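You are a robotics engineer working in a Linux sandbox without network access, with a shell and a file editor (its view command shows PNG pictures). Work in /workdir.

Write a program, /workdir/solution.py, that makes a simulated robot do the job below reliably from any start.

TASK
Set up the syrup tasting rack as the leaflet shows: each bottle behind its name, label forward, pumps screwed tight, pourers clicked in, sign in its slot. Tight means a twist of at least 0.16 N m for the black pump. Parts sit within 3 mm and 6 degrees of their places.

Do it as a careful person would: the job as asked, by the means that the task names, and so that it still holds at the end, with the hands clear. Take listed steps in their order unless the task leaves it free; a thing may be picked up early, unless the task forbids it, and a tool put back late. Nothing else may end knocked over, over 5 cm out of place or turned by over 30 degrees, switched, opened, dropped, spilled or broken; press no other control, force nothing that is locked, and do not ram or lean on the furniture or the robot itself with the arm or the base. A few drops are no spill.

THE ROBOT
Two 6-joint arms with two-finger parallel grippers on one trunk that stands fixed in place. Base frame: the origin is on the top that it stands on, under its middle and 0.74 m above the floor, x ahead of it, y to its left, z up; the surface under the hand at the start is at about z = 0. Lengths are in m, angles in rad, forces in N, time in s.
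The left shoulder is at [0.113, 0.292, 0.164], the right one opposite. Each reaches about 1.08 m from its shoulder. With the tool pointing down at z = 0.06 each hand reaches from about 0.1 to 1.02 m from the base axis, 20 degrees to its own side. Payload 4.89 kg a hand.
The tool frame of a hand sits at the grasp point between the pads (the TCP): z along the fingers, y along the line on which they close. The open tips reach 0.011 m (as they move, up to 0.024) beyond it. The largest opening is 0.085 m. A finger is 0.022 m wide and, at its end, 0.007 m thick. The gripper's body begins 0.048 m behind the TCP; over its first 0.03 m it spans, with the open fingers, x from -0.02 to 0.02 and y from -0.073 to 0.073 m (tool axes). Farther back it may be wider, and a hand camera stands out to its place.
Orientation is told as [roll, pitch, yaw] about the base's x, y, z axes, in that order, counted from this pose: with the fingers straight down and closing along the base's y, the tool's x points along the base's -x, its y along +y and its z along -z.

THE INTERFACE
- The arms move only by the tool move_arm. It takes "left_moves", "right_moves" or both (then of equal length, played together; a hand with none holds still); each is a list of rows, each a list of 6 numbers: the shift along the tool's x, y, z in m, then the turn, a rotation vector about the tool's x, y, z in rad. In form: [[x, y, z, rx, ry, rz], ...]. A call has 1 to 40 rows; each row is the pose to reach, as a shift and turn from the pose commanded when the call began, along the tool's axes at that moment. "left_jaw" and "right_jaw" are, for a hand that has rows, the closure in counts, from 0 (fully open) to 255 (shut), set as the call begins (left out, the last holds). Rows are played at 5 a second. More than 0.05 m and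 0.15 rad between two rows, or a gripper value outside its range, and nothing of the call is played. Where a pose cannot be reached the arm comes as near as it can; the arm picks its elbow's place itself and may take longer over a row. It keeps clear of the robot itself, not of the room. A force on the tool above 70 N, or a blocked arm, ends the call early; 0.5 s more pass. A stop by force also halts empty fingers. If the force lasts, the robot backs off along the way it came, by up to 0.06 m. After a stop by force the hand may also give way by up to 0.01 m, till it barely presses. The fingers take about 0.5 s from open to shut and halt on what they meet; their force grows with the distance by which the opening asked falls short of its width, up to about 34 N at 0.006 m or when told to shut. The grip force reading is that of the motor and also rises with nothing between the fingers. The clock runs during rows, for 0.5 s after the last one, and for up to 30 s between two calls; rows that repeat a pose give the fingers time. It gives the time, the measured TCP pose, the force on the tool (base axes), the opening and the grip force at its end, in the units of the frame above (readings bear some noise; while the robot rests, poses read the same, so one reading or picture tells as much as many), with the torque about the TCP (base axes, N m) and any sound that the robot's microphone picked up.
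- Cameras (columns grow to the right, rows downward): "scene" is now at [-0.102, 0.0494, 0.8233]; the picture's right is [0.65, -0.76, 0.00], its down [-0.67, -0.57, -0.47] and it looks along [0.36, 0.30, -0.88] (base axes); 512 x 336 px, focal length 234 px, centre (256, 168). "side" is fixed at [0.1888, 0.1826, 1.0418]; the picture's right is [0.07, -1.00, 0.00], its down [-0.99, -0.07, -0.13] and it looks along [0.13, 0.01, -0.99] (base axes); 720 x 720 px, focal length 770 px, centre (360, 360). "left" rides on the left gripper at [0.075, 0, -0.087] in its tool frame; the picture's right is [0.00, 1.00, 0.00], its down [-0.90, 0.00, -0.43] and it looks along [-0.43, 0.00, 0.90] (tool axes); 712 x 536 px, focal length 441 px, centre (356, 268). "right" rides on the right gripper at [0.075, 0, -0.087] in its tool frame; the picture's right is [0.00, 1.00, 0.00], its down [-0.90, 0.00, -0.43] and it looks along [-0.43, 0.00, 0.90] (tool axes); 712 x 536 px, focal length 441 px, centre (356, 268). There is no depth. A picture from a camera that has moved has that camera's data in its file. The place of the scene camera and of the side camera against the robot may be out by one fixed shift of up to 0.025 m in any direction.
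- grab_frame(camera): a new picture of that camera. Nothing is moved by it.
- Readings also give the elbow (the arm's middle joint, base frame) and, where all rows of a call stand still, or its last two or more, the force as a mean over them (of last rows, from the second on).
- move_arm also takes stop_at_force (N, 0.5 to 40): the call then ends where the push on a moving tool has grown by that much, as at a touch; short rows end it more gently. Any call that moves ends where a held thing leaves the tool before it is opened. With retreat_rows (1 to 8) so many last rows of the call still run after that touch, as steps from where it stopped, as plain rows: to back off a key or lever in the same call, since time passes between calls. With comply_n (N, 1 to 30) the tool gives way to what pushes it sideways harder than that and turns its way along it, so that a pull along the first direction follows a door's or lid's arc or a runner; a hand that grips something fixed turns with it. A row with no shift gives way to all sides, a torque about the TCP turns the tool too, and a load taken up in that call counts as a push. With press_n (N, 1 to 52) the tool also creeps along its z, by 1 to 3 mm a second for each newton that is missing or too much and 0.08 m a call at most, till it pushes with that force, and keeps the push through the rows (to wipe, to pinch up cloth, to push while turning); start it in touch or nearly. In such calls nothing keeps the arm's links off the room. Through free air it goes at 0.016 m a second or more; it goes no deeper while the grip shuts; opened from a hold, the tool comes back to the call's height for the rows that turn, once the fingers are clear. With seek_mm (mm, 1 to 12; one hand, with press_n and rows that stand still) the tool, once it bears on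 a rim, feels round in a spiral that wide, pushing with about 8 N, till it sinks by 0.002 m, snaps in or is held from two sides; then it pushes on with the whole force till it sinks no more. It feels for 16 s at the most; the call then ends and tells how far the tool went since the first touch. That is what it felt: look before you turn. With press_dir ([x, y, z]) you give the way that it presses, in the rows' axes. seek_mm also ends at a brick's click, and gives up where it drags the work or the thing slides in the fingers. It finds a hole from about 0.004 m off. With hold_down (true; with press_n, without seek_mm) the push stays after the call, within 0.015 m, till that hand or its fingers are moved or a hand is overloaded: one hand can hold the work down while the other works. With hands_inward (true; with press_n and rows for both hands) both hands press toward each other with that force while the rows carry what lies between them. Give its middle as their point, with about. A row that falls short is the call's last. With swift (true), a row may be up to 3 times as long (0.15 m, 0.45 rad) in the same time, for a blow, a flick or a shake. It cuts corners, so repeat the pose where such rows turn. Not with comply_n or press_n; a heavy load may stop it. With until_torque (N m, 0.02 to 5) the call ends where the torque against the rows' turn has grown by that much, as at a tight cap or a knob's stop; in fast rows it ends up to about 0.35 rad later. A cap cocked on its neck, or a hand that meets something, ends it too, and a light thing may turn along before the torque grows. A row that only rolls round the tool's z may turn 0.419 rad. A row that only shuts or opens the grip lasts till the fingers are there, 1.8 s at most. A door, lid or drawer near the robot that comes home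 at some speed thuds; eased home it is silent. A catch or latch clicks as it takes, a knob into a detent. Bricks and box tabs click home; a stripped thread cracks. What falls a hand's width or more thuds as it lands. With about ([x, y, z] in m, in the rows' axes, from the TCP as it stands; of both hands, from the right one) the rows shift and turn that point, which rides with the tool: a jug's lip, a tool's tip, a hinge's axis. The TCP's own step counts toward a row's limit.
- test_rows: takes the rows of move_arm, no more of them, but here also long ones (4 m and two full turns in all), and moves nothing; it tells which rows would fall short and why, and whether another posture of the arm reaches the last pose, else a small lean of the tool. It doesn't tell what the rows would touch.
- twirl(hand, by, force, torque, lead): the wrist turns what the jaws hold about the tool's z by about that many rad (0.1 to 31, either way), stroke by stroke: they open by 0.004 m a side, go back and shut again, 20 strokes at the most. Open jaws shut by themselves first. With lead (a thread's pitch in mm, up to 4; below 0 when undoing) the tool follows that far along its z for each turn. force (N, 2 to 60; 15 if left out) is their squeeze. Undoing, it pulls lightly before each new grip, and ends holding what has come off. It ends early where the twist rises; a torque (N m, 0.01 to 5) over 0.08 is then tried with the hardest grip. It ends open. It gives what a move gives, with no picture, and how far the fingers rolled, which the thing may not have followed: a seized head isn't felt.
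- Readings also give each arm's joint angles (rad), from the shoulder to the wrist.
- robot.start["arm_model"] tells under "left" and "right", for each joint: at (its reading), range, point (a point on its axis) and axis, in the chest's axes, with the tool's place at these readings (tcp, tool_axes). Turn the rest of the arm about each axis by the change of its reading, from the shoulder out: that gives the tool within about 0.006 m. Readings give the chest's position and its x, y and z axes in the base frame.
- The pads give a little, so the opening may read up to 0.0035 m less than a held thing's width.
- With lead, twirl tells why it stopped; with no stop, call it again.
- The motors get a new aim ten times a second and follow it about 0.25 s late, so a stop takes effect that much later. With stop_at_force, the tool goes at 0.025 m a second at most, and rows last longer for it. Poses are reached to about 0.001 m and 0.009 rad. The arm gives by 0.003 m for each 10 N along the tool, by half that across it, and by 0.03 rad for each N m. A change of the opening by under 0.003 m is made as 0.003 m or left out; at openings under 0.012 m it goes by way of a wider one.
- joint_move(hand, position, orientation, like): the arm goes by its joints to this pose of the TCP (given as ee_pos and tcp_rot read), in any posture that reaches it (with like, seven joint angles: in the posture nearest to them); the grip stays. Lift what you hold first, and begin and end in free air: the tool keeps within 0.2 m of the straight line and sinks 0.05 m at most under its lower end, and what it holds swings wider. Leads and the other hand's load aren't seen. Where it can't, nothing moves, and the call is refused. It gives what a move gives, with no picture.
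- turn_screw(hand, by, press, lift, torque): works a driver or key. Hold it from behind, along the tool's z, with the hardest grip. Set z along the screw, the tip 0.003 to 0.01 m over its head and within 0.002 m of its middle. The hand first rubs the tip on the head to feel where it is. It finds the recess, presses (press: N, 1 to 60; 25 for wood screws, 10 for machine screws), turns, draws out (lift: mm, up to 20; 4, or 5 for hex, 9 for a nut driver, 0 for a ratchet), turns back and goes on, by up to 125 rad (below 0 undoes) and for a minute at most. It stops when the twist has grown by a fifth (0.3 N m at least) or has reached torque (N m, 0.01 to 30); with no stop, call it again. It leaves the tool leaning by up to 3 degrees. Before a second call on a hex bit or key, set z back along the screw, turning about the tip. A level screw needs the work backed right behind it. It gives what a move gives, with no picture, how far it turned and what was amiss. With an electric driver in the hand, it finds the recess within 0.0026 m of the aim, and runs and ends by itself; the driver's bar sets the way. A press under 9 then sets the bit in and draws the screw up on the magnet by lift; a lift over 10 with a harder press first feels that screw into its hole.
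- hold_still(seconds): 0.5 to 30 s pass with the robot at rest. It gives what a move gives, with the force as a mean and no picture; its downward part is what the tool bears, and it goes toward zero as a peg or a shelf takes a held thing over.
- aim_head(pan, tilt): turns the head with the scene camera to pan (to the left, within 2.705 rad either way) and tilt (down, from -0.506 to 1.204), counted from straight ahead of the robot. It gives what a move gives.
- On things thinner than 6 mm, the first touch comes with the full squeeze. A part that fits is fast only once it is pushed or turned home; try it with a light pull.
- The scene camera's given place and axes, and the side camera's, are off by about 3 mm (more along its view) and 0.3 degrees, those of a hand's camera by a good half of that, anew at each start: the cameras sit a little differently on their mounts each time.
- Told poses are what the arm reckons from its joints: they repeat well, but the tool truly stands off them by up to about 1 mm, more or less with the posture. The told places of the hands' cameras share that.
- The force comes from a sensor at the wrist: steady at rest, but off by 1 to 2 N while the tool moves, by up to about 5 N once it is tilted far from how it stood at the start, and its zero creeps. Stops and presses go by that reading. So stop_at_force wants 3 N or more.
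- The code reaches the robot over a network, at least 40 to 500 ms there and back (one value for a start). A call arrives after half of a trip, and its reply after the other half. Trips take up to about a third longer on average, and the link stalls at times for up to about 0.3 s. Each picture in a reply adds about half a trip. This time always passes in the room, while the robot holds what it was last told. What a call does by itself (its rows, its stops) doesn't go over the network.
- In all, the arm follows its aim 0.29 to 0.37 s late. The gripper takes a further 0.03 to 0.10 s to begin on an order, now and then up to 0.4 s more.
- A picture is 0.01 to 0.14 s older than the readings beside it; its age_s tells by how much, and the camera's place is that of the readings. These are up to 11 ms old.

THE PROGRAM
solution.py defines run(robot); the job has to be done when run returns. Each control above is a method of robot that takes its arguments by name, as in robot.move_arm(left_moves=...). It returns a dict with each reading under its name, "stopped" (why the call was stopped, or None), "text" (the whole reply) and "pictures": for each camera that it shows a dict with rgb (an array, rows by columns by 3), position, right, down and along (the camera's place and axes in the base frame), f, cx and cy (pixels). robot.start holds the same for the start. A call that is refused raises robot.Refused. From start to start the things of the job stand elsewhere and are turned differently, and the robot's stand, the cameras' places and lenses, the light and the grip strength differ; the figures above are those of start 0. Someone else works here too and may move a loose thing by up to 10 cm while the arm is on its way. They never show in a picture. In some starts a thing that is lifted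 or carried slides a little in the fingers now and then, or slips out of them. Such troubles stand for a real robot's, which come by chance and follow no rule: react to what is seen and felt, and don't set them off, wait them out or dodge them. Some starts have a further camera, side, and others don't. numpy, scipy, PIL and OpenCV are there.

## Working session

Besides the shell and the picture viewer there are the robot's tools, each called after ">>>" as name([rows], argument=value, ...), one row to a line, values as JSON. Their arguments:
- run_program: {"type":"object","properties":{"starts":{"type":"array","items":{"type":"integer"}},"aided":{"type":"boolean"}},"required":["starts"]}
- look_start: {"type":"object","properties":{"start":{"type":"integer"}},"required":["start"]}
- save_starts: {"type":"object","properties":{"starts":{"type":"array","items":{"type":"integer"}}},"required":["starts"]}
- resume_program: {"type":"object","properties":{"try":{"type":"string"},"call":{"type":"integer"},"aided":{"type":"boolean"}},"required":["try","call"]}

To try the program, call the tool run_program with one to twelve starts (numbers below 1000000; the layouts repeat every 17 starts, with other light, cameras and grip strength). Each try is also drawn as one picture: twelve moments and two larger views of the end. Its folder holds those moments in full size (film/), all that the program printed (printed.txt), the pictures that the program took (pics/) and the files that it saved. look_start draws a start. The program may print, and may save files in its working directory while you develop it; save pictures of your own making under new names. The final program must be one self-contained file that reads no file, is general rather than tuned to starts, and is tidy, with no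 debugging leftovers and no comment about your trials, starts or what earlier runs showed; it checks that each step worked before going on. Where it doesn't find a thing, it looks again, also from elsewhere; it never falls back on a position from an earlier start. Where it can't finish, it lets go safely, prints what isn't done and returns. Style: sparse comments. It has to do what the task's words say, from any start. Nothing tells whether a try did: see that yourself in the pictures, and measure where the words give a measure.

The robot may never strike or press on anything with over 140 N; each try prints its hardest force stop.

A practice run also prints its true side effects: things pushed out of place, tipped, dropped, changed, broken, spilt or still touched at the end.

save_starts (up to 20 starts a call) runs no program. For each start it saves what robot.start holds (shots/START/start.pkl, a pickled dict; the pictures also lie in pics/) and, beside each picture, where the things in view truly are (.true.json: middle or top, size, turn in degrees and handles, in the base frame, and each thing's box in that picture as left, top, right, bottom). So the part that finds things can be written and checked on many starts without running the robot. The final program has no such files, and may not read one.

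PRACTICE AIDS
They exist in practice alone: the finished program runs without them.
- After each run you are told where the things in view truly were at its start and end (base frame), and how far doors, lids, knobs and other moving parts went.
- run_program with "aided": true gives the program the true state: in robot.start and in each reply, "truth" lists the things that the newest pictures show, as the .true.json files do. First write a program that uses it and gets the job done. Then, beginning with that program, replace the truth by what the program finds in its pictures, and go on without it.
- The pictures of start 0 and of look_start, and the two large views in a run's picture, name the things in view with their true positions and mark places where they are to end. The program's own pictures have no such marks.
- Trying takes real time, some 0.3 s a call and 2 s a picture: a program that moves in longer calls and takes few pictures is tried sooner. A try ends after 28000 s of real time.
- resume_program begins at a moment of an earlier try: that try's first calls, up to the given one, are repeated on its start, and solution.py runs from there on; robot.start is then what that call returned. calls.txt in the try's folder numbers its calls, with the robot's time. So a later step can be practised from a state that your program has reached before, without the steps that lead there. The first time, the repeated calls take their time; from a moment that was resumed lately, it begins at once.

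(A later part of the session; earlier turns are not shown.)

```bash
cd /workdir && ls && cat build.sh && cat fin/a_geom.py fin/b_arm.py
```

```text
__pycache__
build.sh
cache
dev
fin
old
pics
runs
shots
solution.py
src
start0
v
#!/bin/sh
cd /workdir; cat fin/[a-z]_*.py $1 > solution.py && python -c "exec(open('solution.py').read())" && wc -l solution.py
"""Sets up the syrup tasting rack: bottles first, then pumps, pourers and the sign."""
from dataclasses import dataclass

import cv2
import numpy as np
from scipy.spatial.transform import Rotation

rad = np.radians
inv = np.linalg.inv
norm = np.linalg.norm


class Trouble(Exception):
    """A step could not be done."""


# ---------------------------------------------------------------- poses (4 x 4)

def pose(rotation=np.eye(3), position=(0, 0, 0)):
    result = np.eye(4)
    result[:3, :3] = rotation
    result[:3, 3] = position
    return result


def shift(x=0.0, y=0.0, z=0.0):
    return pose(position=(x, y, z))


def turn(x=0.0, y=0.0, z=0.0):
    return pose(Rotation.from_rotvec((x, y, z)).as_matrix())


def upright(x, y, z, yaw):
    return shift(x, y, z) @ turn(z=yaw)


def as_row(p):
    return np.r_[p[:3, 3], Rotation.from_matrix(p[:3, :3]).as_rotvec()]


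def from_row(row):
    return shift(*row[:3]) @ turn(*row[3:])


def apply(p, points):
    return np.asarray(points) @ p[:3, :3].T + p[:3, 3]


def yaw_of(p):
    return np.arctan2(p[1, 0] - p[0, 1], p[0, 0] + p[1, 1])


def wrap(angle):
    return (angle + np.pi) % (2 * np.pi) - np.pi


def apart(a, b):
    return norm(a[:2, 3] - b[:2, 3])


def at_height(p, z):
    return shift(z=z - p[2, 3]) @ p


DOWN = turn(y=np.pi)


# ---------------------------------------------------------------- arms

MIRROR = np.diag([1.0, -1, 1, 1])
FLANGE = pose(np.array([[-1.0, 0, 0], [0, 0, 1], [0, 1, 0]]))
BASE = np.array([0.06, -0.42, 0.164])
UPPER, FORE, OFFSET, WRIST, TOOL = 0.425, 0.392, 0.134, 0.1, 0.242
ROLL_LIMIT = 3.0
FULL_OPENING = 0.085
LEFT_PARKED = (-2.6, 0.0, 1.4, 1.4, 1.571, -1.0)


def forward(q):
    """Tool pose of the right arm; the left arm is its mirror image."""
    return (shift(*BASE) @ turn(z=q[0]) @ shift(y=OFFSET) @ turn(y=q[1]) @ shift(z=UPPER)
            @ turn(y=q[2]) @ shift(z=FORE) @ turn(y=-q[3]) @ shift(x=WRIST) @ turn(x=-q[4])
            @ shift(y=TOOL) @ turn(y=q[5]) @ FLANGE)


def joints_for(p):
    """Joint angles of the right arm, elbow up, or None where the elbow would be about straight."""
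    w = p[:3, 3] - TOOL * p[:3, 2] - BASE
    pan = np.arctan2(w[1], w[0]) - np.arcsin(OFFSET / max(np.hypot(w[0], w[1]), OFFSET))
    z, w = apply(turn(z=-pan), [p[:3, 2], w])
    tilt, pitch = np.arccos(np.clip(z[1], -1, 1)), np.arctan2(-z[0], -z[2])
    x, y = w[0] - WRIST * np.cos(pitch), w[2] + WRIST * np.sin(pitch)
    c = (x * x + y * y - UPPER ** 2 - FORE ** 2) / (2 * UPPER * FORE)
    if abs(c) > np.cos(0.2):
        return None
    elbow = np.arccos(c)
    lift = np.arctan2(x, y) - np.arctan2(FORE * np.sin(elbow), UPPER + FORE * c)
    rest = inv(turn(z=pan) @ turn(y=pitch) @ turn(x=-tilt)) @ p @ FLANGE.T
    return np.array([wrap(pan), lift, elbow, lift + elbow - pitch, tilt, np.arctan2(rest[0, 2], rest[0, 0])])


def outward(p):
    way = p[:2, 3] - BASE[:2]
    return way / norm(way)


def eased(p, pivot=None):
    """The tool pose, leant about the pivot as far as it takes to be in reach."""
    out, centre = outward(p), shift(*(p if pivot is None else pivot)[:3, 3])
    for lean in np.arange(0, 0.9, 0.004):
        leant = centre @ turn(lean * out[1], -lean * out[0]) @ inv(centre) @ p
        if joints_for(leant) is not None:
            return leant
    raise Trouble("a place is out of reach")


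def workable(p):
    q = joints_for(p)
    return q is not None and abs(q[5]) < ROLL_LIMIT


class Arm:
    """Moves one hand. Rows count from the commanded pose, which is tracked in `aim`."""

    def __init__(self, robot, hand, reading):
        self.robot, self.hand, self.reading = robot, hand, reading
        self.aim = self.pose()
        self.clicked, self.stopped = False, None

    def read(self, name):
        return np.array(self.reading[f"{self.hand}_{name}"])

    def pose(self):
        return pose(Rotation.from_euler("xyz", self.read("tcp_rot")).as_matrix(), self.read("ee_pos")) @ DOWN

    def joints(self):
        return np.delete(self.read("joint angles"), 2)

    def take_reading(self, reading):
        self.reading = reading
        self.clicked |= any(line.startswith("heard") and "snap" in line for line in reading["text"].splitlines())

    def settle(self):
        self.take_reading(self.robot.hold_still(seconds=0.5))

    def play(self, poses, opening=None, **options):
        """Plays tool poses as rows; returns whether a touch or a twist that was asked for ended them."""
        for i in range(0, len(poses), 22):
            rows = poses[i:i + 22]
            order = {f"{self.hand}_moves": [as_row(inv(self.aim) @ p).tolist() for p in rows]}
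            if opening is not None:
                order[f"{self.hand}_jaw"] = int(round(255 * (1 - opening / FULL_OPENING)))
            self.take_reading(self.robot.move_arm(**order, **options))
            stopped = self.stopped = self.reading["stopped"]
            error = as_row(inv(rows[-1]) @ self.pose())
            if stopped or "press_n" in options or norm(error[:3]) > 0.015:
                self.aim = self.pose()
            else:
                free = norm(self.read("contact_force")) < 6
                self.aim = rows[-1] @ from_row(error * (0.25 if free else 0))
            if stopped and ("left the tool" in stopped or not {"stop_at_force", "until_torque"} & set(options)):
                raise Trouble(stopped)
            if stopped:
                return True
        return False

    def jaws(self, opening):
        self.play([self.aim] * 3, opening)
        return float(self.read("opening"))

    def follow(self, path, step=0.036, **options):
        """Plays path(t), t from 0 to 1, in as many rows as the limits ask."""
        count = 1
        while True:
            poses = [path(k / count) for k in range(1, count + 1)]
            steps = np.array([as_row(inv(a) @ b) for a, b in zip([path(0)] + poses, poses)])
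            excess = max(norm(steps[:, :3], axis=1).max() / step, norm(steps[:, 3:], axis=1).max() / 0.12)
            if excess <= 1 or count > 150:
                return self.play(poses, **options)
            count = max(count + 1, int(count * min(excess, 3)))

    def line(self, goal, pivot=None, **options):
        """Straight to the goal, the wrist turning the way that its range allows."""
        start, now, then = self.aim, self.joints(), joints_for(eased(goal, pivot))
        yaws = [yaw_of(p @ DOWN) for p in (start, goal)]
        swing = wrap(yaws[1] - yaws[0])
        if abs(swing) > 0.1 or apart(start, goal) > 0.03:
            swing += 2 * np.pi * round((then[0] - then[5] - now[0] + now[5] - swing) / (2 * np.pi))
        first, last = (pose((turn(z=-yaw) @ p)[:3, :3]) for yaw, p in zip(yaws, (start, goal)))
        tilt = as_row(inv(first) @ last)
        return self.follow(lambda t: eased(
            upright(*(start[:3, 3] + t * (goal[:3, 3] - start[:3, 3])), yaws[0] + t * swing)
            @ first @ from_row(tilt * t), pivot), **options)

    def lift(self, by, **options):
        return self.line(shift(z=by) @ self.aim, **options)

    def rise(self, z):
        if self.aim[2, 3] < z - 0.003:
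            self.line(at_height(self.aim, z))

    def travel(self, goal, z, pivot=None, opening=None):
        """Up to the height z, across and down to the goal."""
        self.rise(z)
        self.line(at_height(goal, max(z, goal[2, 3])), opening=opening)
        if goal[2, 3] < z - 0.003:
            self.line(goal, pivot)


def park_left(robot, reading):
    left = Arm(robot, "left", reading)
    start = left.joints()
    left.follow(lambda t: MIRROR @ forward(start + t * (LEFT_PARKED - start)) @ MIRROR)
    return left.reading
```

```bash
cd /workdir && cat fin/c_view.py fin/d_things.py
```

```text
# ---------------------------------------------------------------- pictures
# A cue is a mix of the colour channels that is higher on a thing than beside it.

WARM = (1.0, 0.0, -1.0)
COOL = (-1.0, 0.0, 1.0)
STEEL = (-1.0, 0.0, 0.2)
DARK = (-0.33, -0.34, -0.33)
PALE = (0.33, 0.34, 0.33)
CHROMA = np.array([[0.866, -0.866, 0.0], [0.5, 0.5, -1.0]])


def tint(hue):
    return tuple(np.array([np.cos(hue), np.sin(hue)]) @ CHROMA)


def hue_saturation_level(rgb):
    u, w = np.moveaxis(rgb @ CHROMA.T, -1, 0)
    level = rgb.mean(-1)
    return np.arctan2(w, u), np.hypot(u, w) / (level + 0.02), level


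def finger_outline(opening):
    y, tip = opening / 2, 0.0225 - 0.0125 * (opening / FULL_OPENING) ** 2
    return np.array([(0.012, y + 0.009, tip), (0.012, y - 0.001, tip), (-0.012, y - 0.001, tip),
                     (-0.012, y - 0.001, -0.06), (0.02, 0.1, -0.06), (0.006, y + 0.034, tip - 0.034),
                     (0.006, y + 0.021, tip - 0.03), (0.007, y + 0.017, tip - 0.008)])


class View:
    """A picture of the hand camera, balanced so that the table top reads 1 in each channel."""

    def __init__(self, picture, tool, opening, mount):
        self.tool, self.focal = tool, picture["f"]
        self.centre = np.array([picture["cx"], picture["cy"]]) - 0.5
        self.camera = pose(np.c_[picture["right"], picture["down"], picture["along"]], picture["position"]) @ mount
        rgb = np.asarray(picture["rgb"], np.float32)
        free = np.pad(np.ones(np.array(rgb.shape[:2]) - 4, np.float32), 2)
        for side in (1, -1):
            outline = self.project(apply(tool, finger_outline(opening) * (1, side, 1)))
            cv2.fillPoly(free, [np.int32(outline.round())], 0)
        pixels = rgb[free > 0][::7]
        darkest = pixels.min(1)
        self.image = np.dstack([rgb / np.median(pixels[darkest >= np.median(darkest)], 0), free])

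    def project(self, points):
        local = apply(inv(self.camera), points)
        return self.centre + self.focal * local[..., :2] / np.maximum(local[..., 2:], 1e-3)

    def sample(self, pixels):
        """Colours at a grid of pixel places, and which of them are in the picture and clear of the fingers."""
        values = cv2.remap(self.image, np.float32(pixels), None, cv2.INTER_LINEAR)
        return values[..., :3], values[..., 3] > 0.99

    def hidden(self, points, columns):
        if len(columns) == 0:
            return np.zeros(len(points), bool)
        ray = self.camera[:3, 3] - points
        below = (columns[:, 2] - points[:, 2:]) / ray[:, 2:]
        ray, offset = ray[:, None, :2], columns[:, :2] - points[:, None, :2]
        nearest = np.clip((offset * ray).sum(2) / ((ray * ray).sum(2) + 1e-9), 0, np.clip(below, 0, 1))
        return ((below > 0) & (norm(offset - nearest[..., None] * ray, axis=2) < columns[:, 3])).any(1)


# ---------------------------------------------------------------- outlines
# A shape is a table of edge points: place, direction, the normals of the two faces that meet there, cue.
# An edge shows where just one of its faces looks at the camera.

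def rectangle(width, depth, corner=0.0):
    arc = np.linspace(0, np.pi / 2, 4 if corner else 1)
    return np.vstack([np.c_[x * (width / 2 - corner) + corner * np.cos(arc + k * np.pi / 2),
                            y * (depth / 2 - corner) + corner * np.sin(arc + k * np.pi / 2)]
                      for k, (x, y) in enumerate(((1, 1), (-1, 1), (-1, -1), (1, -1)))])


def circle(diameter):
    angles = np.arange(24) * np.pi / 12
    return diameter / 2 * np.c_[np.cos(angles), np.sin(angles)]


def edge(start, end, left, right, cue, pitch):
    start, end = np.array(start), np.array(end)
    count = max(1, round(norm(end - start) / pitch))
    places = start + (np.arange(count)[:, None] + 0.5) / count * (end - start)
    return np.c_[places, np.tile(np.r_[(end - start) / norm(end - start), left, right, cue], (count, 1))]


def patch(corners, z, cue, pitch=0.003):
    return np.vstack([edge((*a, z), (*b, z), (0, 0, 1), (0, 0, 0), cue, pitch)
                      for a, b in zip(corners, np.roll(corners, -1, 0))])


def prism(corners, bottom, top, cue, pitch=0.003, ends=(1, 1)):
    sides = np.roll(corners, -1, 0) - corners
    normals = np.c_[sides[:, 1], -sides[:, 0], np.zeros(len(sides))] / norm(sides, axis=1)[:, None]
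    edges = []
    for a, side, before, normal in zip(corners, sides, np.roll(normals, 1, 0), normals):
        edges.append(edge((*a, bottom), (*a, top), before, normal, cue, pitch))
        if ends[0]:
            edges.append(edge((*a, bottom), (*(a + side), bottom), normal, (0, 0, -1), cue, pitch))
        if ends[1]:
            edges.append(edge((*a, top), (*(a + side), top), (0, 0, 1), normal, cue, pitch))
    return np.vstack(edges)


def moved(p, shape):
    vectors = shape[:, 3:12].reshape(-1, 3) @ p[:3, :3].T
    return np.c_[apply(p, shape[:, :3]), vectors.reshape(-1, 9), shape[:, 12:]]


def rod(start, end, diameter, cue, pitch=0.002, ends=(0, 0)):
    way = np.subtract(end, start)
    frame = pose(Rotation.align_vectors([way], [(0, 0, 1)])[0].as_matrix(), start)
    return moved(frame, prism(circle(diameter), 0, norm(way), cue, pitch, ends))


# ---------------------------------------------------------------- fitting outlines to pictures

STEP = 0.5


def contrasts(view, shape, p, columns, reach):
    """For each edge point in sight: the contrast along its normal, and how motions shift it there."""
    shape = moved(p, shape)
    to_camera = view.camera[:3, 3] - shape[:, :3]
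    left, right = ((shape[:, k:k + 3] * to_camera).sum(1) > 0 for k in (6, 9))
    shape[right, 3:6] *= -1
    shape = shape[left != right]
    shape = shape[~view.hidden(shape[:, :3], columns)]
    pixels = view.project(shape[:, :3])
    if len(shape) == 0:
        return np.zeros((0, 2 * reach + 1)), np.zeros((0, 12))
    along = view.project(shape[:, :3] + 1e-4 * shape[:, 3:6]) - pixels
    along /= norm(along, axis=1)[:, None] + 1e-12
    out = along[:, ::-1] * (-1, 1)
    line = pixels[:, None] + STEP * np.arange(-reach - 2, reach + 3)[:, None] * out[:, None]
    samples = [view.sample(line + k * along[:, None]) for k in (-1.5, 0, 1.5)]
    level = (np.mean([rgb for rgb, _ in samples], 0) * shape[:, None, 12:]).sum(2)
    free = np.all([free for _, free in samples], 0)
    contrast = np.maximum(level[:, :-4] - level[:, 4:], 0) * free[:, :-4] * free[:, 4:]
    local = apply(inv(view.camera), shape[:, :3])
    slope = np.c_[out, -(out * local[:, :2]).sum(1) / local[:, 2]] * view.focal / local[:, 2:] / STEP
    own = slope @ (inv(view.camera) @ p)[:3, :3]
    motion = np.c_[own, np.cross(apply(inv(p), shape[:, :3]), own), -slope, -np.cross(local, slope)]
    seen = free[:, reach] & free[:, reach + 4]
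    return contrast[seen], motion[seen]


def gather(views, shape, p, columns, reach):
    tables = [contrasts(view, shape, p, columns, reach) for view in views]
    return [np.vstack(column) for column in zip(*tables)]


def strength(contrast):
    return contrast ** 2 / (contrast ** 2 + 0.05 ** 2)


def search(views, shape, p, spread, columns):
    """The pose with the most edge support among many trials round p."""
    rng, reach, total = np.random.default_rng(0), 60, np.zeros(6)
    for scale in (1.0, 0.5, 0.25, 0.12):
        contrast, motion = gather(views, shape, p @ from_row(total), columns, reach)
        if len(contrast) < 8:
            break
        trials = rng.normal(size=(1200, 6)) * spread * scale
        trials[0] = 0
        shifts = trials @ motion[:, :6].T
        blur = max(0.2 * np.sqrt(np.mean(shifts ** 2)), 0.6)
        support = cv2.GaussianBlur(np.pad(strength(contrast), ((0, 0), (1, 1))), (0, 1), blur, sigmaY=0.01)
        score = support[np.arange(len(support)), np.clip(shifts.round().astype(int) + reach + 1, 0, 2 * reach + 2)].mean(1)
        total += trials[np.argmax(score - 0.004 * (((total + trials) / (spread + 1e-9)) ** 2).sum(1))]
    return p @ from_row(total)


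def fit(views, shape, start, spread, columns=(), mount_spread=np.zeros(6)):
    """Returns the shape's pose, the share of its edges that show, and a correction of the camera's mount."""
    spreads = np.r_[spread, mount_spread] + 1e-9
    p, mount, reach = search(views, shape, start, np.array(spread), columns), np.eye(4), 12
    offsets = np.arange(-reach, reach + 1)
    for width in (4, 3, 3, 2, 2, 2, 2):
        contrast, motion = gather(views, shape, p, columns, reach)
        if len(contrast) < 8:
            return start, 0.0, mount
        pull = contrast ** 2 * np.exp(-0.5 * (offsets / width) ** 2)
        miss = pull @ offsets / (pull.sum(1) + 1e-12)
        weighted = motion.T * strength(np.sqrt(pull.max(1))) / (1 + (miss / 2) ** 2) / 9
        drift = np.r_[as_row(inv(start) @ p), as_row(mount)]
        step = np.linalg.solve(weighted @ motion + np.diag(spreads ** -2), weighted @ (1.5 * miss) - drift / spreads ** 2)
        p, mount = p @ from_row(step[:6]), mount @ from_row(step[6:])
        for view in views:
            view.camera = view.camera @ from_row(step[6:])
    return p, strength(contrast[:, reach - 1:reach + 2].max(1)).sum() / (len(contrast) + 10), mount


# ---------------------------------------------------------------- finding things on the table

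CELL = 0.0025
TABLE = np.stack(np.meshgrid(np.arange(-0.1, 0.8, CELL), np.arange(-0.3, 0.65, CELL)), -1)


def flat(xy, yaw, z=0.0):
    return xy, xy, z, 0, 0, yaw


def coloured(hue, tolerance, least, most=9.0):
    def test(rgb):
        hues, saturation, level = hue_saturation_level(rgb)
        return (abs(wrap(hues - rad(hue))) < rad(tolerance)) & (saturation > least) & (saturation < most) & (level > 0.22)
    return test


def is_black(rgb):
    _, saturation, level = hue_saturation_level(rgb)
    return (level < 0.42) & (saturation < 0.25)


def chart(views, z, test):
    """How well the views agree, from -1 to 1, that the points at this height pass the test."""
    points = np.dstack([TABLE, np.full(TABLE.shape[:2], z)])
    votes = count = 0
    for view in views:
        rgb, free = view.sample(view.project(points))
        free &= rgb.min(-1) < 1.15
        votes, count = votes + free * (2.0 * test(rgb) - 1), count + free
    return np.float32(votes / (count + 0.7))


def scan(values, size, holes, yaws, columns):
    """Where a slab of this size with square holes (x, width) best matches the chart, outside the columns."""
    cells = int((np.hypot(*size) / 2 + 0.017) / CELL)
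    grid = CELL * np.stack(np.meshgrid(*[np.arange(-cells, cells + 1)] * 2), -1)
    barred = np.zeros(values.shape, bool)
    for column in columns:
        barred |= norm(TABLE - column[:2], axis=2) < column[3] + 0.012
    best = (-9.0, None)
    for yaw in yaws:
        local = grid @ turn(z=yaw)[:2, :2]
        inside, near = ((abs(local) < np.array(size) / 2 + margin).all(2) for margin in (0, 0.012))
        for x, width in holes:
            inside &= (abs(local - (x, 0)) > width / 2).any(2)
        kernel = inside / inside.sum() - (near & ~inside) / (near & ~inside).sum()
        score = cv2.filter2D(values, -1, np.float32(kernel), borderType=cv2.BORDER_CONSTANT) - 9 * barred
        cell = np.unravel_index(np.argmax(score), score.shape)
        if score[cell] > best[0]:
            best = (score[cell], upright(*TABLE[cell], 0, yaw))
    return best[1]


def best_fit(views, shape, starts, spread, columns, enough=0.55, least=0.33):
    """Fits from one start after another till one is good; None where none shows the shape."""
    best, best_share = None, least
    for start in starts:
        p, share, _ = fit(views, shape, start, spread, columns)
        if share > best_share:
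            best, best_share = p, share
        if share > enough:
            break
    return best


def candidates(values, size, holes, yaws, columns):
    columns = list(columns)
    for _ in range(4):
        p = scan(values, size, holes, yaws, columns)
        columns.append((*p[:3, 3], 0.008))
        yield p


# ---------------------------------------------------------------- the things
# Each thing's frame has its front along -y. Columns (x, y, radius, top) stand for its bulk.

POCKETS = (-0.180, -0.108, -0.036, 0.036, 0.108)
SLOT = 0.183
SYRUPS = {"rose": (16, 25, 0.12), "mint": (168, 25, 0.1), "mango": (75, 9, 0.2),
          "blueberry": (274, 25, 0.1), "caramel": (53, 10, 0.1, 0.34)}
is_wood = coloured(59, 8, 0.27)


def row_of_columns(half, radius, top):
    return [(x, 0, radius, top) for x in np.linspace(-half, half, int(2 * half / radius) + 2)]


def placed_columns(p, columns):
    columns = np.array(columns, float)
    return np.c_[apply(p, columns[:, [0, 1, 3]]), columns[:, 2]]


@dataclass(frozen=True, eq=False)
class Holder:
    name: str
    size: tuple
    level: float        # where its wood is looked for
    places: tuple
    hole: float
    shape: np.ndarray
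    columns: list


RACK = Holder("rack", (0.44, 0.08), 0.04, POCKETS, 0.052, np.vstack(
    [prism(rectangle(0.44, 0.08), 0.02, 0.04, WARM, 0.006, ends=(0, 1)),
     patch(rectangle(0.066, 0.005) + (SLOT, 0), 0.038, COOL, 0.006)]
    + [patch(rectangle(0.0515, 0.0515) + (x, 0), 0.038, COOL, 0.006) for x in POCKETS]),
    row_of_columns(0.18, 0.042, 0.04))
STAND = Holder("pump stand", (0.194, 0.04), 0.103, (-0.068, 0.0, 0.068), 0.03,
               prism(rectangle(0.194, 0.04, 0.004), 0.098, 0.103, WARM, 0.005), row_of_columns(0.075, 0.024, 0.103))
BLOCK = Holder("pourer block", (0.12, 0.044), 0.025, (-0.033, 0.033), 0.024,
               prism(rectangle(0.12, 0.044, 0.004), 0.0, 0.025, WARM, 0.004), row_of_columns(0.04, 0.024, 0.025))
REST = Holder("sign rest", (0.08, 0.045), 0.015, (0.0,), 0.0, np.vstack(
    [prism(rectangle(0.08, 0.05), 0.0, 0.006, WARM, 0.004, ends=(1, 0)),
     prism(rectangle(0.08, 0.027), 0.012, 0.026, WARM, 0.004, ends=(0, 1))]), row_of_columns(0.02, 0.022, 0.026))
HOLDERS = (RACK, STAND, BLOCK, REST)
ROBOT_COLUMNS = np.array([(0, 0, 1.0, 0.03), (BASE[0], -BASE[1], 0.23, 0.06)])


def grips(height, *yaws, lean=0.0):
    return [upright(0, 0, height, rad(yaw)) @ turn(y=lean) @ DOWN for yaw in yaws]


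@dataclass(frozen=True, eq=False)
class Kind:
    grips: list         # tool poses in the part's frame, best first
    opening: float
    width: float
    holder: Holder
    rest: float         # height of its origin where it is supplied
    seat: float         # height of its origin where it bears in the rack
    mouth: float        # height of the opening that it enters
    depth: float        # how far it goes in
    touch: float        # the push that tells that it bears
    play: tuple         # how it may slide in the fingers, in the tool's axes
    shape: np.ndarray
    columns: list


FRONT = shift(y=-0.025) @ turn(x=np.pi / 2)
BOTTLE = Kind(grips(0.118, 90, 75, 105, 60, 120), 0.05, 0.024, None, 0.0, 0.01, 0.04, 0.03, 9,
              (0.002, 0.0007, 0.003, 0.004, 0.03, 0.05),
              moved(FRONT, np.vstack([patch(rectangle(0.041, 0.0385) + (0, 0.0513), 0, PALE, 0.002),
                                      patch(rectangle(0.041, 0.0076) + (0, 0.059), 0, DARK, 0.002)])),
              [(0, 0, 0.031, 0.085), (0, 0, 0.013, 0.112)])
PUMP = Kind(grips(0.026, -90, -110, -70, 90, 70, 110), 0.055, 0.034, STAND, 0.103, 0.1142, 0.122, 0.088, 5,
            (0.002, 0.0007, 0.003, 0.004, 0.03, 0.1),
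            np.vstack([prism(circle(0.034), 0.0, 0.0195, DARK), prism(circle(0.021), 0.039, 0.041, DARK, ends=(0, 1)),
                       rod((0, -0.015, 0.0346), (0, -0.042, 0.0346), 0.0066, DARK, 0.0015)]),
            [(0, 0, 0.017, 0.022), (0, 0, 0.011, 0.042), (0, -0.025, 0.006, 0.042), (0, -0.042, 0.006, 0.042)])
POURER = Kind(grips(0.025, -90, -110, -70, -130, -50, -150, -30, -170, -10, 170, 10), 0.044, 0.028, BLOCK,
              0.025, 0.123, 0.122, 0.018, 5, (0.0015, 0.0007, 0.002, 0.004, 0.02, 0.15),
              np.vstack([prism(circle(0.0282), 0.0, 0.011, STEEL),
                         rod((0, 0, 0.028), (0, -0.0047, 0.04), 0.007, STEEL, 0.001),
                         rod((0, -0.0047, 0.04), (0, -0.0134, 0.055), 0.0057, STEEL, 0.001),
                         rod((0, -0.0134, 0.055), (0, -0.014, 0.056), 0.005, STEEL, ends=(0, 1))]),
              [(0, 0, 0.014, 0.016), (0, -0.008, 0.011, 0.058)])
SIGN = Kind(grips(0.106, 0, 180) + grips(0.106, 180, lean=0.35), 0.03, 0.004, REST, 0.006, 0.01, 0.04, 0.03, 5,
            (0.002, 0.0005, 0.002, 0.004, 0.02, 0.005),
            np.vstack([prism(rectangle(0.064, 0.004), 0.0, 0.11, DARK, 0.006)]
                      + [edge((x, -0.001, z), (x, 0.001, z), *faces, DARK, 0.0002) for x, z, faces in (
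                             (0.032, 0.0, ((1, 0, 0), (0, 0, -1))), (-0.032, 0.0, ((0, 0, -1), (-1, 0, 0))),
                             (0.032, 0.11, ((0, 0, 1), (1, 0, 0))), (-0.032, 0.11, ((-1, 0, 0), (0, 0, 1))))]),
            row_of_columns(0.029, 0.004, 0.11))


@dataclass(eq=False)
class Part:
    name: str
    kind: Kind
    along: float                # its place along the rack
    pose: np.ndarray = None
    views: tuple = ()           # pictures of it where it now stands
    done: bool = False

    @property
    def syrup(self):
        return patch(rectangle(0.0453, 0.0453, 0.0042), 0.0687, tint(rad(SYRUPS[self.name][0])), 0.002)

    @property
    def shape(self):
        return np.vstack([self.syrup, self.kind.shape]) if self.kind is BOTTLE else self.kind.shape


def label_contrast(view, bottle, columns):
    """How much paler than its band the bottle's front is, and how many pixels the band covers."""
    x, z = np.meshgrid(np.linspace(-0.018, 0.018, 19), np.arange(0.040, 0.0765, 0.001))
    points = apply(bottle @ FRONT, np.dstack([x, z, 0 * x]))
    pixels = view.project(points)
    rgb, free = view.sample(pixels)
    behind = apply(inv(bottle @ FRONT), view.camera[:3, 3])[2] < 0
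    if behind or not free.all() or view.hidden(points[8:30:7, ::6].reshape(-1, 3), columns).any():
        return 0.0, 0.0
    rows, band = np.convolve(rgb.min(2).mean(1), np.ones(5) / 5, "valid"), np.arange(12, 23)
    area = cv2.contourArea(np.float32(pixels[[15, 15, 23, 23], [0, -1, -1, 0]]))
    return (np.minimum(rows[band - 8], rows[band + 7]) - rows[band]).max(), area


def hand_points(opening):
    """Points on the outside of the fingers, the gripper and its camera, in the tool frame."""
    finger = opening / 2 + 0.012
    slices = [(0.011, finger - 0.004, 0.022), (0.011, finger, 0.0), (0.015, finger + 0.008, -0.022),
              (0.02, finger / 2 + 0.04, -0.036), (0.02, 0.073, -0.048)]
    points = [(i * x, j * y, z) for x, y, z in slices for i in (-1, 0, 1) for j in (-1, 1)]
    points += [(i * 0.02, y, -0.048) for i in (-1, 1) for y in np.linspace(-0.06, 0.06, 9)]
    points += [(0.042 * np.cos(a), 0.042 * np.sin(a), -0.074) for a in np.arange(16) * np.pi / 8]
    points += [(x, y, -0.072) for x in (0.055, 0.075, 0.097) for y in (-0.024, -0.008, 0.008, 0.024)]
    return np.array(points)


def clearance(tool, opening, columns):
    points = apply(tool, hand_points(opening))[:, None]
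    beside = norm(points[..., :2] - columns[:, :2], axis=2) - columns[:, 3]
    return np.maximum(beside, points[..., 2] - columns[:, 2]).min()
```

```bash
cd /workdir && cat fin/e_scene.py fin/f_job.py
```

```text
# ---------------------------------------------------------------- what is known of the table

MOUNT_SPREAD = (0.002, 0.002, 0.003, 0.004, 0.004, 0.004)


class Scene:
    def __init__(self):
        self.mount, self.calibrated = np.eye(4), False
        self.holders = {}
        self.parts = ([Part(name, BOTTLE, x) for name, x in zip(SYRUPS, POCKETS)]
                      + [Part(f"{name} pump", PUMP, x) for name, x in list(zip(SYRUPS, POCKETS))[::2]]
                      + [Part(f"{name} pourer", POURER, x) for name, x in list(zip(SYRUPS, POCKETS))[1::2]]
                      + [Part("sign", SIGN, SLOT)])

    def seat(self, part):
        return self.holders[RACK] @ shift(part.along, 0, part.kind.seat)

    def seated(self, part):
        return part.pose is not None and norm((part.pose - self.seat(part))[:3, 3]) < 0.014

    def columns(self, without=None):
        things = list(self.holders.items()) + [(part, part.pose) for part in self.parts]
        return np.vstack([ROBOT_COLUMNS] + [placed_columns(p, getattr(thing, "kind", thing).columns)
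                                            for thing, p in things if thing is not without and p is not None])

    def top(self, without=None):
        return self.columns(without)[len(ROBOT_COLUMNS):, 2].max(initial=0.15)

    def move_holder(self, holder, p):
        if holder is RACK and RACK in self.holders:
            for part in filter(self.seated, self.parts):
                part.pose = p @ inv(self.holders[RACK]) @ part.pose
        self.holders[holder] = p

    def find_holder(self, views, holder, taken):
        known = self.holders.get(holder)
        p = None if known is None else best_fit(views, holder.shape, [known], flat(0.002, 0.01), self.columns(holder))
        if p is None:
            yaws = np.arange(0, 2 * np.pi if holder is RACK else np.pi, 0.02 / max(holder.size[0], 0.2))
            starts = candidates(chart(views, holder.level, is_wood), holder.size,
                                [(x, holder.hole) for x in holder.places], yaws, taken)
            p = best_fit(views, holder.shape, starts, flat(0.003, 0.008 / holder.size[0]), ())
        if p is not None and holder is RACK and not self.calibrated:
            p, _, self.mount = fit(views, holder.shape, p, flat(0.001, 0.003), mount_spread=MOUNT_SPREAD)
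            self.calibrated = True
        return p

    def find_part(self, views, part):
        kind, columns = part.kind, self.columns(part)
        places = [self.seat(part)] if part.views else []
        if kind is BOTTLE:
            p = best_fit(views, part.syrup, places, flat(0.002, 0.02), columns)
            if p is None:
                values = chart(views, 0.069, coloured(*SYRUPS[part.name]))
                starts = candidates(values, (0.045, 0.045), (), rad(np.arange(0, 90, 10)), columns)
                p = best_fit(views, part.syrup, starts, flat(0.006, 0.25), columns, enough=0.48)
            return None if p is None else self.label_forward(part, p, views)
        if kind.holder in self.holders:
            holder = self.holders[kind.holder]
            if kind is SIGN and np.cos(yaw_of(holder) - yaw_of(self.holders[RACK])) < 0:
                holder = holder @ turn(z=np.pi)
            others = [other.pose for other in self.parts if other.kind is kind and other.pose is not None]
            places += [p for p in (holder @ shift(x, 0, kind.rest) for x in kind.holder.places)
                       if all(apart(p, other) > 0.02 for other in others)]
        for place in places:
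            p = self.find_at(sorted(views, key=lambda view: apart(view.camera, place))[:4], part, place)
            if p is not None:
                return p
        return None

    def find_at(self, views, part, place):
        """The part near this place, however it is turned."""
        if part.kind is SIGN:
            return best_fit(views, part.shape, [place], flat(0.003, 0.03), self.columns(part))
        starts = [place @ turn(z=rad(yaw)) for yaw in (0, 180, 90, 270, 30, 60, 120, 150, 210, 240, 300, 330)]
        spread = flat(0.0015, 0.15, 0.004 * (apart(place, self.seat(part)) < 0.01))
        return best_fit(views, part.shape, starts, spread, self.columns(part), enough=0.62)

    def label_forward(self, part, p, views):
        """The bottle's pose with its front on the face most likely to bear the label."""
        def evidence(face):
            seen = [label_contrast(view, face, self.columns(part)) for view in views]
            return sum(min(area, 400) * (np.clip(contrast, 0, 0.2) - 0.07) for contrast, area in seen if area > 60)
        return max((p @ turn(z=k * np.pi / 2) for k in range(4)), key=evidence)

    def update(self, views, held=None):
        """Finds the holders and the loose parts anew; returns whether all were found."""
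        taken = ROBOT_COLUMNS
        for holder in HOLDERS:
            p = self.find_holder(views, holder, taken)
            if p is not None:
                self.move_holder(holder, p)
                taken = np.vstack([taken, placed_columns(p, holder.columns)])
            elif holder is RACK:
                return False
            else:
                self.holders.pop(holder, None)
        loose = [part for part in self.parts if not part.done and part is not held]
        for part in loose:
            part.pose = None
        for part in loose:
            part.pose, part.views = self.find_part(views, part), tuple(views)
        return all(part.pose is not None for part in loose)

    def recheck(self, part, view):
        """Refits the part in a new picture; returns whether it is as it was thought to be."""
        before, columns = part.pose, self.columns(part)
        if part.kind is BOTTLE:
            fits = [fit([view], shape, before, flat(0.003, 0.05), columns)[:2] for shape in (part.syrup, part.shape)]
            p, share = max(fits, key=lambda result: result[1])
            part.views += (view,)
            part.pose = self.label_forward(part, p, part.views) if share > 0.33 else None
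        elif part.kind is POURER and not self.seated(part):
            part.pose = best_fit([view], part.shape, [before], flat(0.002, 0.05), columns, least=0.25)
        else:
            part.pose = self.find_at([view], part, before)
        if part.pose is None:
            raise Trouble("it is not where it was")
        return apart(part.pose, before) < 0.004 and abs(wrap(yaw_of(part.pose) - yaw_of(before))) < 0.1


# ---------------------------------------------------------------- the job

HOVER_Z, CROSS_Z = 0.20, 0.24
SURVEY_CENTRE = (0.33, 0.19, 0.45)
CAMERA_IN_TOOL = shift(0.075, 0, -0.087)
NUDGES = ((0, 0), (0, 0), (0.0013, 0), (-0.0013, 0), (0, 0.002), (0, -0.002), (0.0026, 0), (-0.0026, 0))
THREAD_TURNS, THREAD_PITCH, TIGHT = 3, 0.003, 0.3


class Job:
    def __init__(self, robot):
        self.robot, self.scene = robot, Scene()
        self.arm = Arm(robot, "right", park_left(robot, robot.aim_head(pan=-0.6, tilt=1.0)))
        self.held = self.grip = None
        self.spots = []

    # ------------------------------------------------------------ looking

    def look(self):
        self.arm.settle()
        picture = self.robot.grab_frame(camera="right")["pictures"]["right"]
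        return View(picture, self.arm.pose(), float(self.arm.read("opening")), self.scene.mount)

    def survey(self, wanted=None):
        """Looks at the table from rings of places till the wanted part, or else every part, is found."""
        for radius, phase in ((0.16, 0.0), (0.22, 0.5), (0.09, 0.25)):
            views = []
            for angle in 0.4 - (np.arange(7) + phase) * 2 * np.pi / 7:
                camera = upright(*SURVEY_CENTRE, angle) @ shift(x=-radius) @ turn(y=0.24) @ DOWN
                tool = camera @ inv(CAMERA_IN_TOOL)
                if workable(eased(tool)):
                    self.arm.travel(tool, 0.3, opening=None if self.held else FULL_OPENING)
                    views.append(self.look())
            if self.scene.update(views, self.held) or (wanted and wanted.pose is not None):
                return
        if RACK not in self.scene.holders:
            raise Trouble("the rack is not to be seen")

    def check_rack(self, view):
        scene = self.scene
        p = best_fit([view], RACK.shape, [scene.holders[RACK]], flat(0.0015, 0.004), scene.columns(RACK))
        if p is None:
            self.survey()
        else:
            scene.move_holder(RACK, p)
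        return p is not None

    def check_hold(self, view):
        """The tool's pose in the held part's frame, as the picture shows it."""
        part = self.held
        tool, share, _ = fit([view], moved(inv(self.grip), part.shape), view.tool, part.kind.play)
        if share < 0.3:
            raise Trouble("it is not seen in the fingers")
        part.pose = tool @ inv(self.grip)
        return inv(part.pose) @ view.tool

    # ------------------------------------------------------------ taking

    def choose_grip(self, part, places):
        """The first of its grips that the arm can make at all these places with room to spare."""
        kind, columns = part.kind, self.scene.columns(part)

        def merit(grip):
            if not all(workable(shift(z=0.02 * (kind is BOTTLE and p is part.pose)) @ p @ grip) for p in places):
                return -1.0
            room = min(clearance(p @ grip, kind.opening, columns[norm(columns[:, :2] - p[:2, 3], axis=1) > 0.005])
                       for p in places)
            return min(room, 0.008) - 0.0005 * [g is grip for g in kind.grips].index(True)
        grip = max(kind.grips, key=merit)
        return grip if merit(grip) > -1 else None

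    def far_grip(self, part):
        """A grip on a bottle's neck with the hand leant toward the arm's base."""
        out = outward(part.pose)
        neck = upright(*apply(part.pose, (0, 0, 0.106)), np.arctan2(-out[1], -out[0]) + 0.17)
        for lean in np.arange(0.15, 0.85, 0.05):
            tool = neck @ turn(y=lean) @ shift(z=0.012) @ DOWN
            if part.kind is BOTTLE and workable(shift(z=0.12) @ tool):
                return inv(part.pose) @ tool
        raise Trouble("it is out of reach")

    def take(self, part):
        """Picks the part up; returns whether the grip suits its place in the rack."""
        arm, scene, kind = self.arm, self.scene, part.kind
        for _ in range(8):
            grip = self.choose_grip(part, [part.pose, scene.seat(part)])
            suits = grip is not None
            grip = grip if suits else self.far_grip(part)
            start = part.pose
            arm.travel(at_height(start @ grip, HOVER_Z), CROSS_Z, opening=kind.opening)
            if not scene.recheck(part, self.look()) and (suits or apart(start, part.pose) > 0.004):
                continue
            grip = grip if suits else self.far_grip(part)
            tool = part.pose @ grip
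            if arm.line(tool, step=0.01, stop_at_force=5):
                raise Trouble("the hand met something")
            if scene.recheck(part, self.look()) or (not suits and apart(start, part.pose) < 0.004):
                break
        else:
            raise Trouble("it keeps moving")
        self.close_on(part, grip if suits else self.far_grip(part))
        self.spots += [part.pose] * (kind is BOTTLE and not scene.seated(part))
        arm.lift(kind.depth + 0.01, step=0.012)
        return suits

    def close_on(self, part, grip):
        self.arm.line(part.pose @ grip)
        opening = self.arm.jaws(0.0)
        if abs(opening - part.kind.width) > 0.004:
            raise Trouble("the fingers did not close on it")
        self.held, self.grip, self.source = part, grip, part.pose

    def release(self):
        self.arm.jaws(self.held.kind.opening)
        self.held = None
        self.arm.rise(HOVER_Z)

    # ------------------------------------------------------------ setting down

    def carry_height(self):
        part = self.held
        return self.scene.top(part) + self.grip[2, 3] + (0 if part.kind in (BOTTLE, SIGN) else part.kind.depth) + 0.02

    def lower(self, goal, hold, pivot=None):
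        """Lowers the held part till it bears; returns whether it got down to the goal."""
        arm, kind = self.arm, self.held.kind
        arm.line(shift(z=kind.depth + 0.006) @ goal @ hold, pivot)
        arm.line(shift(z=-0.008) @ goal @ hold, pivot, step=0.006, stop_at_force=kind.touch)
        self.held.pose = arm.pose() @ inv(hold)
        return self.held.pose[2, 3] - goal[2, 3] < 0.005

    def set_nearer(self, part):
        """Stands the held bottle where another one stood, within easy reach."""
        columns = self.scene.columns(part)
        for spot in sorted(self.spots, key=lambda p: norm(p[:2, 3] - BASE[:2])):
            goal = shift(*(spot - self.source)[:2, 3]) @ self.source
            room = (norm(columns[:, :2] - spot[:2, 3], axis=1) - columns[:, 3]).min()
            if room > 0.04 and workable(goal @ self.grip) and clearance(goal @ self.grip, part.kind.opening, columns) > 0:
                self.arm.travel(shift(z=0.04) @ goal @ self.grip, self.carry_height())
                if self.lower(goal, self.grip):
                    part.pose, part.views = goal, ()
                    return self.release()
        raise Trouble("there is no room to set it nearer")

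    def insert(self, part):
        arm, scene, kind = self.arm, self.scene, part.kind
        hold, height = self.grip, self.carry_height()
        above = shift(y=0.012 * (kind is SIGN), z=kind.depth + 0.015)
        for nudge in NUDGES:
            arm.travel(scene.seat(part) @ above @ hold, height, at_height(scene.seat(part), kind.mouth))
            view = self.look()
            hold = self.check_hold(view)
            if kind is BOTTLE and label_contrast(view, part.pose, ())[0] < 0.07:
                raise Trouble("its label is not on the side that was expected")
            if not self.check_rack(view):
                continue
            goal = scene.seat(part) @ shift(*nudge)
            arm.clicked, height = False, 0.0
            if self.lower(goal, hold, at_height(goal, kind.mouth)):
                return
            arm.lift(0.005)
        raise Trouble("it does not go in")

    # ------------------------------------------------------------ making fast

    def inspect(self, part):
        """Looks at a part in the rack; returns the grip used for that and its error of pose."""
        seat = self.scene.seat(part)
        grip = self.choose_grip(part, [seat])
        if grip is None:
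            raise Trouble("its place is out of reach")
        self.arm.travel(at_height(seat @ grip, HOVER_Z), CROSS_Z, opening=part.kind.opening)
        view = self.look()
        self.check_rack(view)
        self.scene.recheck(part, view)
        return grip, as_row(inv(self.scene.seat(part)) @ part.pose)

    def regrip(self, part, grip):
        if self.arm.line(part.pose @ grip, step=0.01, stop_at_force=6):
            raise Trouble("the hand met something")
        self.close_on(part, grip)

    def align(self, part):
        """Takes hold of a part that lies on its bottle's neck, turned to the front."""
        arm = self.arm
        for _ in range(4):
            grip, error = self.inspect(part)
            self.regrip(part, grip)
            if abs(error[5]) < rad(2.3):
                return
            arm.lift(0.006)
            arm.line(shift(z=0.006) @ part.pose @ turn(z=-error[5]) @ grip)
            arm.lift(-0.012, step=0.004, stop_at_force=4)
            part.pose = part.pose @ turn(z=-error[5])
            self.release()
        raise Trouble("it cannot be turned to the front")

    def screw(self, part):
        """Turns the held pump down in half turns, then feels that it is tight."""
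        arm, axis = self.arm, part.pose
        end = np.clip(arm.joints()[5] + np.pi / 2, np.pi - 2.95, 2.95)
        turned, full = 0.0, 2 * np.pi * THREAD_TURNS
        while True:
            roll, start = arm.joints()[5], arm.aim
            by = min(end - roll, full - turned + 0.3)
            count = int(by / (0.2 if by > full - turned - 0.5 else 0.4)) + 1
            rows = [start @ turn(z=by * k / count) for k in range(1, count + 1)]
            stopped = arm.play(rows, press_n=4, until_torque=0.12)
            turned += arm.joints()[5] - roll
            if stopped or turned > full - 0.3:
                break
            sunk = THREAD_PITCH * turned / (2 * np.pi)
            tool = upright(*axis[:2, 3], PUMP.seat + self.grip[2, 3] - sunk, yaw_of(arm.aim @ DOWN)) @ DOWN
            arm.play([arm.aim] * 3 + [eased(shift(z=z) @ tool) for z in (0.021, 0.042)], PUMP.opening)
            arm.line(shift(z=0.042) @ tool @ turn(z=-np.pi))
            if arm.line(tool @ turn(z=-np.pi), step=0.01, stop_at_force=6):
                raise Trouble("the hand met something")
            arm.jaws(0.0)
        for _ in range(20):
            arm.line(arm.aim @ turn(z=0.035))
            twist = abs(arm.read("torque")[2])
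            if twist > 0.4:
                break
        arm.line(arm.aim @ turn(z=-0.05))
        self.release()
        if twist < TIGHT:
            raise Trouble("it does not come tight")

    def click_in(self, part):
        """Pushes the held pourer home, with the fingertips if the grip slips."""
        arm = self.arm
        for _ in range(6):
            if not arm.clicked:
                arm.lift(-0.002)
        self.release()
        if arm.clicked:
            return
        grip, _ = self.inspect(part)
        arm.jaws(0.014)
        arm.line(shift(z=0.008) @ part.pose @ grip, step=0.004, stop_at_force=25)
        arm.rise(HOVER_Z)
        if not arm.clicked:
            raise Trouble("it does not click in")

    def finish(self, part):
        if part.kind is POURER:
            if not self.held:
                self.align(part)
            self.click_in(part)
        elif self.held:
            self.release()
        if part.kind is PUMP:
            self.align(part)
            self.screw(part)
        _, error = self.inspect(part)
        if norm(error[:2]) > 0.003 or abs(error[5]) > rad(6):
            raise Trouble("it is not in its place")
        part.done = True

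    # ------------------------------------------------------------ the whole

    def let_go(self):
        """Puts back what is still in the fingers, opens them and draws the hand up."""
        arm, part = self.arm, self.held
        arm.settle()
        if part and arm.read("opening") > part.kind.width - 0.004 and "left the tool" not in str(arm.stopped):
            if apart(arm.aim, self.source @ self.grip) > 0.01:
                arm.travel(shift(z=part.kind.depth + 0.01) @ self.source @ self.grip, self.carry_height())
            arm.line(shift(z=-0.008) @ self.source @ self.grip, step=0.006, stop_at_force=5)
        arm.jaws(max(float(arm.read("opening")), part.kind.opening if part else 0.03))
        self.held = None
        arm.rise(CROSS_Z)

    def do(self, part):
        for attempt in range(6):
            try:
                if attempt or part.pose is None:
                    self.survey(part)
                if part.pose is None:
                    raise Trouble("it is not to be seen")
                if not self.scene.seated(part):
                    if not self.take(part):
                        self.set_nearer(part)
                        if not self.take(part):
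                            raise Trouble("it is out of reach")
                    self.insert(part)
                return self.finish(part)
            except Trouble as trouble:
                print(f"{part.name}: {trouble}")
                self.let_go()

    def work(self):
        self.survey()
        parts = self.scene.parts
        bottles = sorted(parts[:5], key=lambda part: 9 if part.pose is None else norm(part.pose[:2, 3] - BASE[:2]))
        for part in bottles + parts[5:]:
            if all(bottle.done for bottle in bottles if bottle is not part and bottle.along == part.along):
                self.do(part)
        self.arm.travel(upright(*SURVEY_CENTRE[:2], 0.33, yaw_of(self.arm.aim @ DOWN)) @ DOWN, 0.3)


def run(robot):
    job = Job(robot)
    try:
        job.work()
    except Trouble as trouble:
        print(f"Stopped: {trouble}")
    undone = [part.name for part in job.scene.parts if not part.done]
    print("Not done: " + ", ".join(undone) if undone else "The rack is set up.")
```

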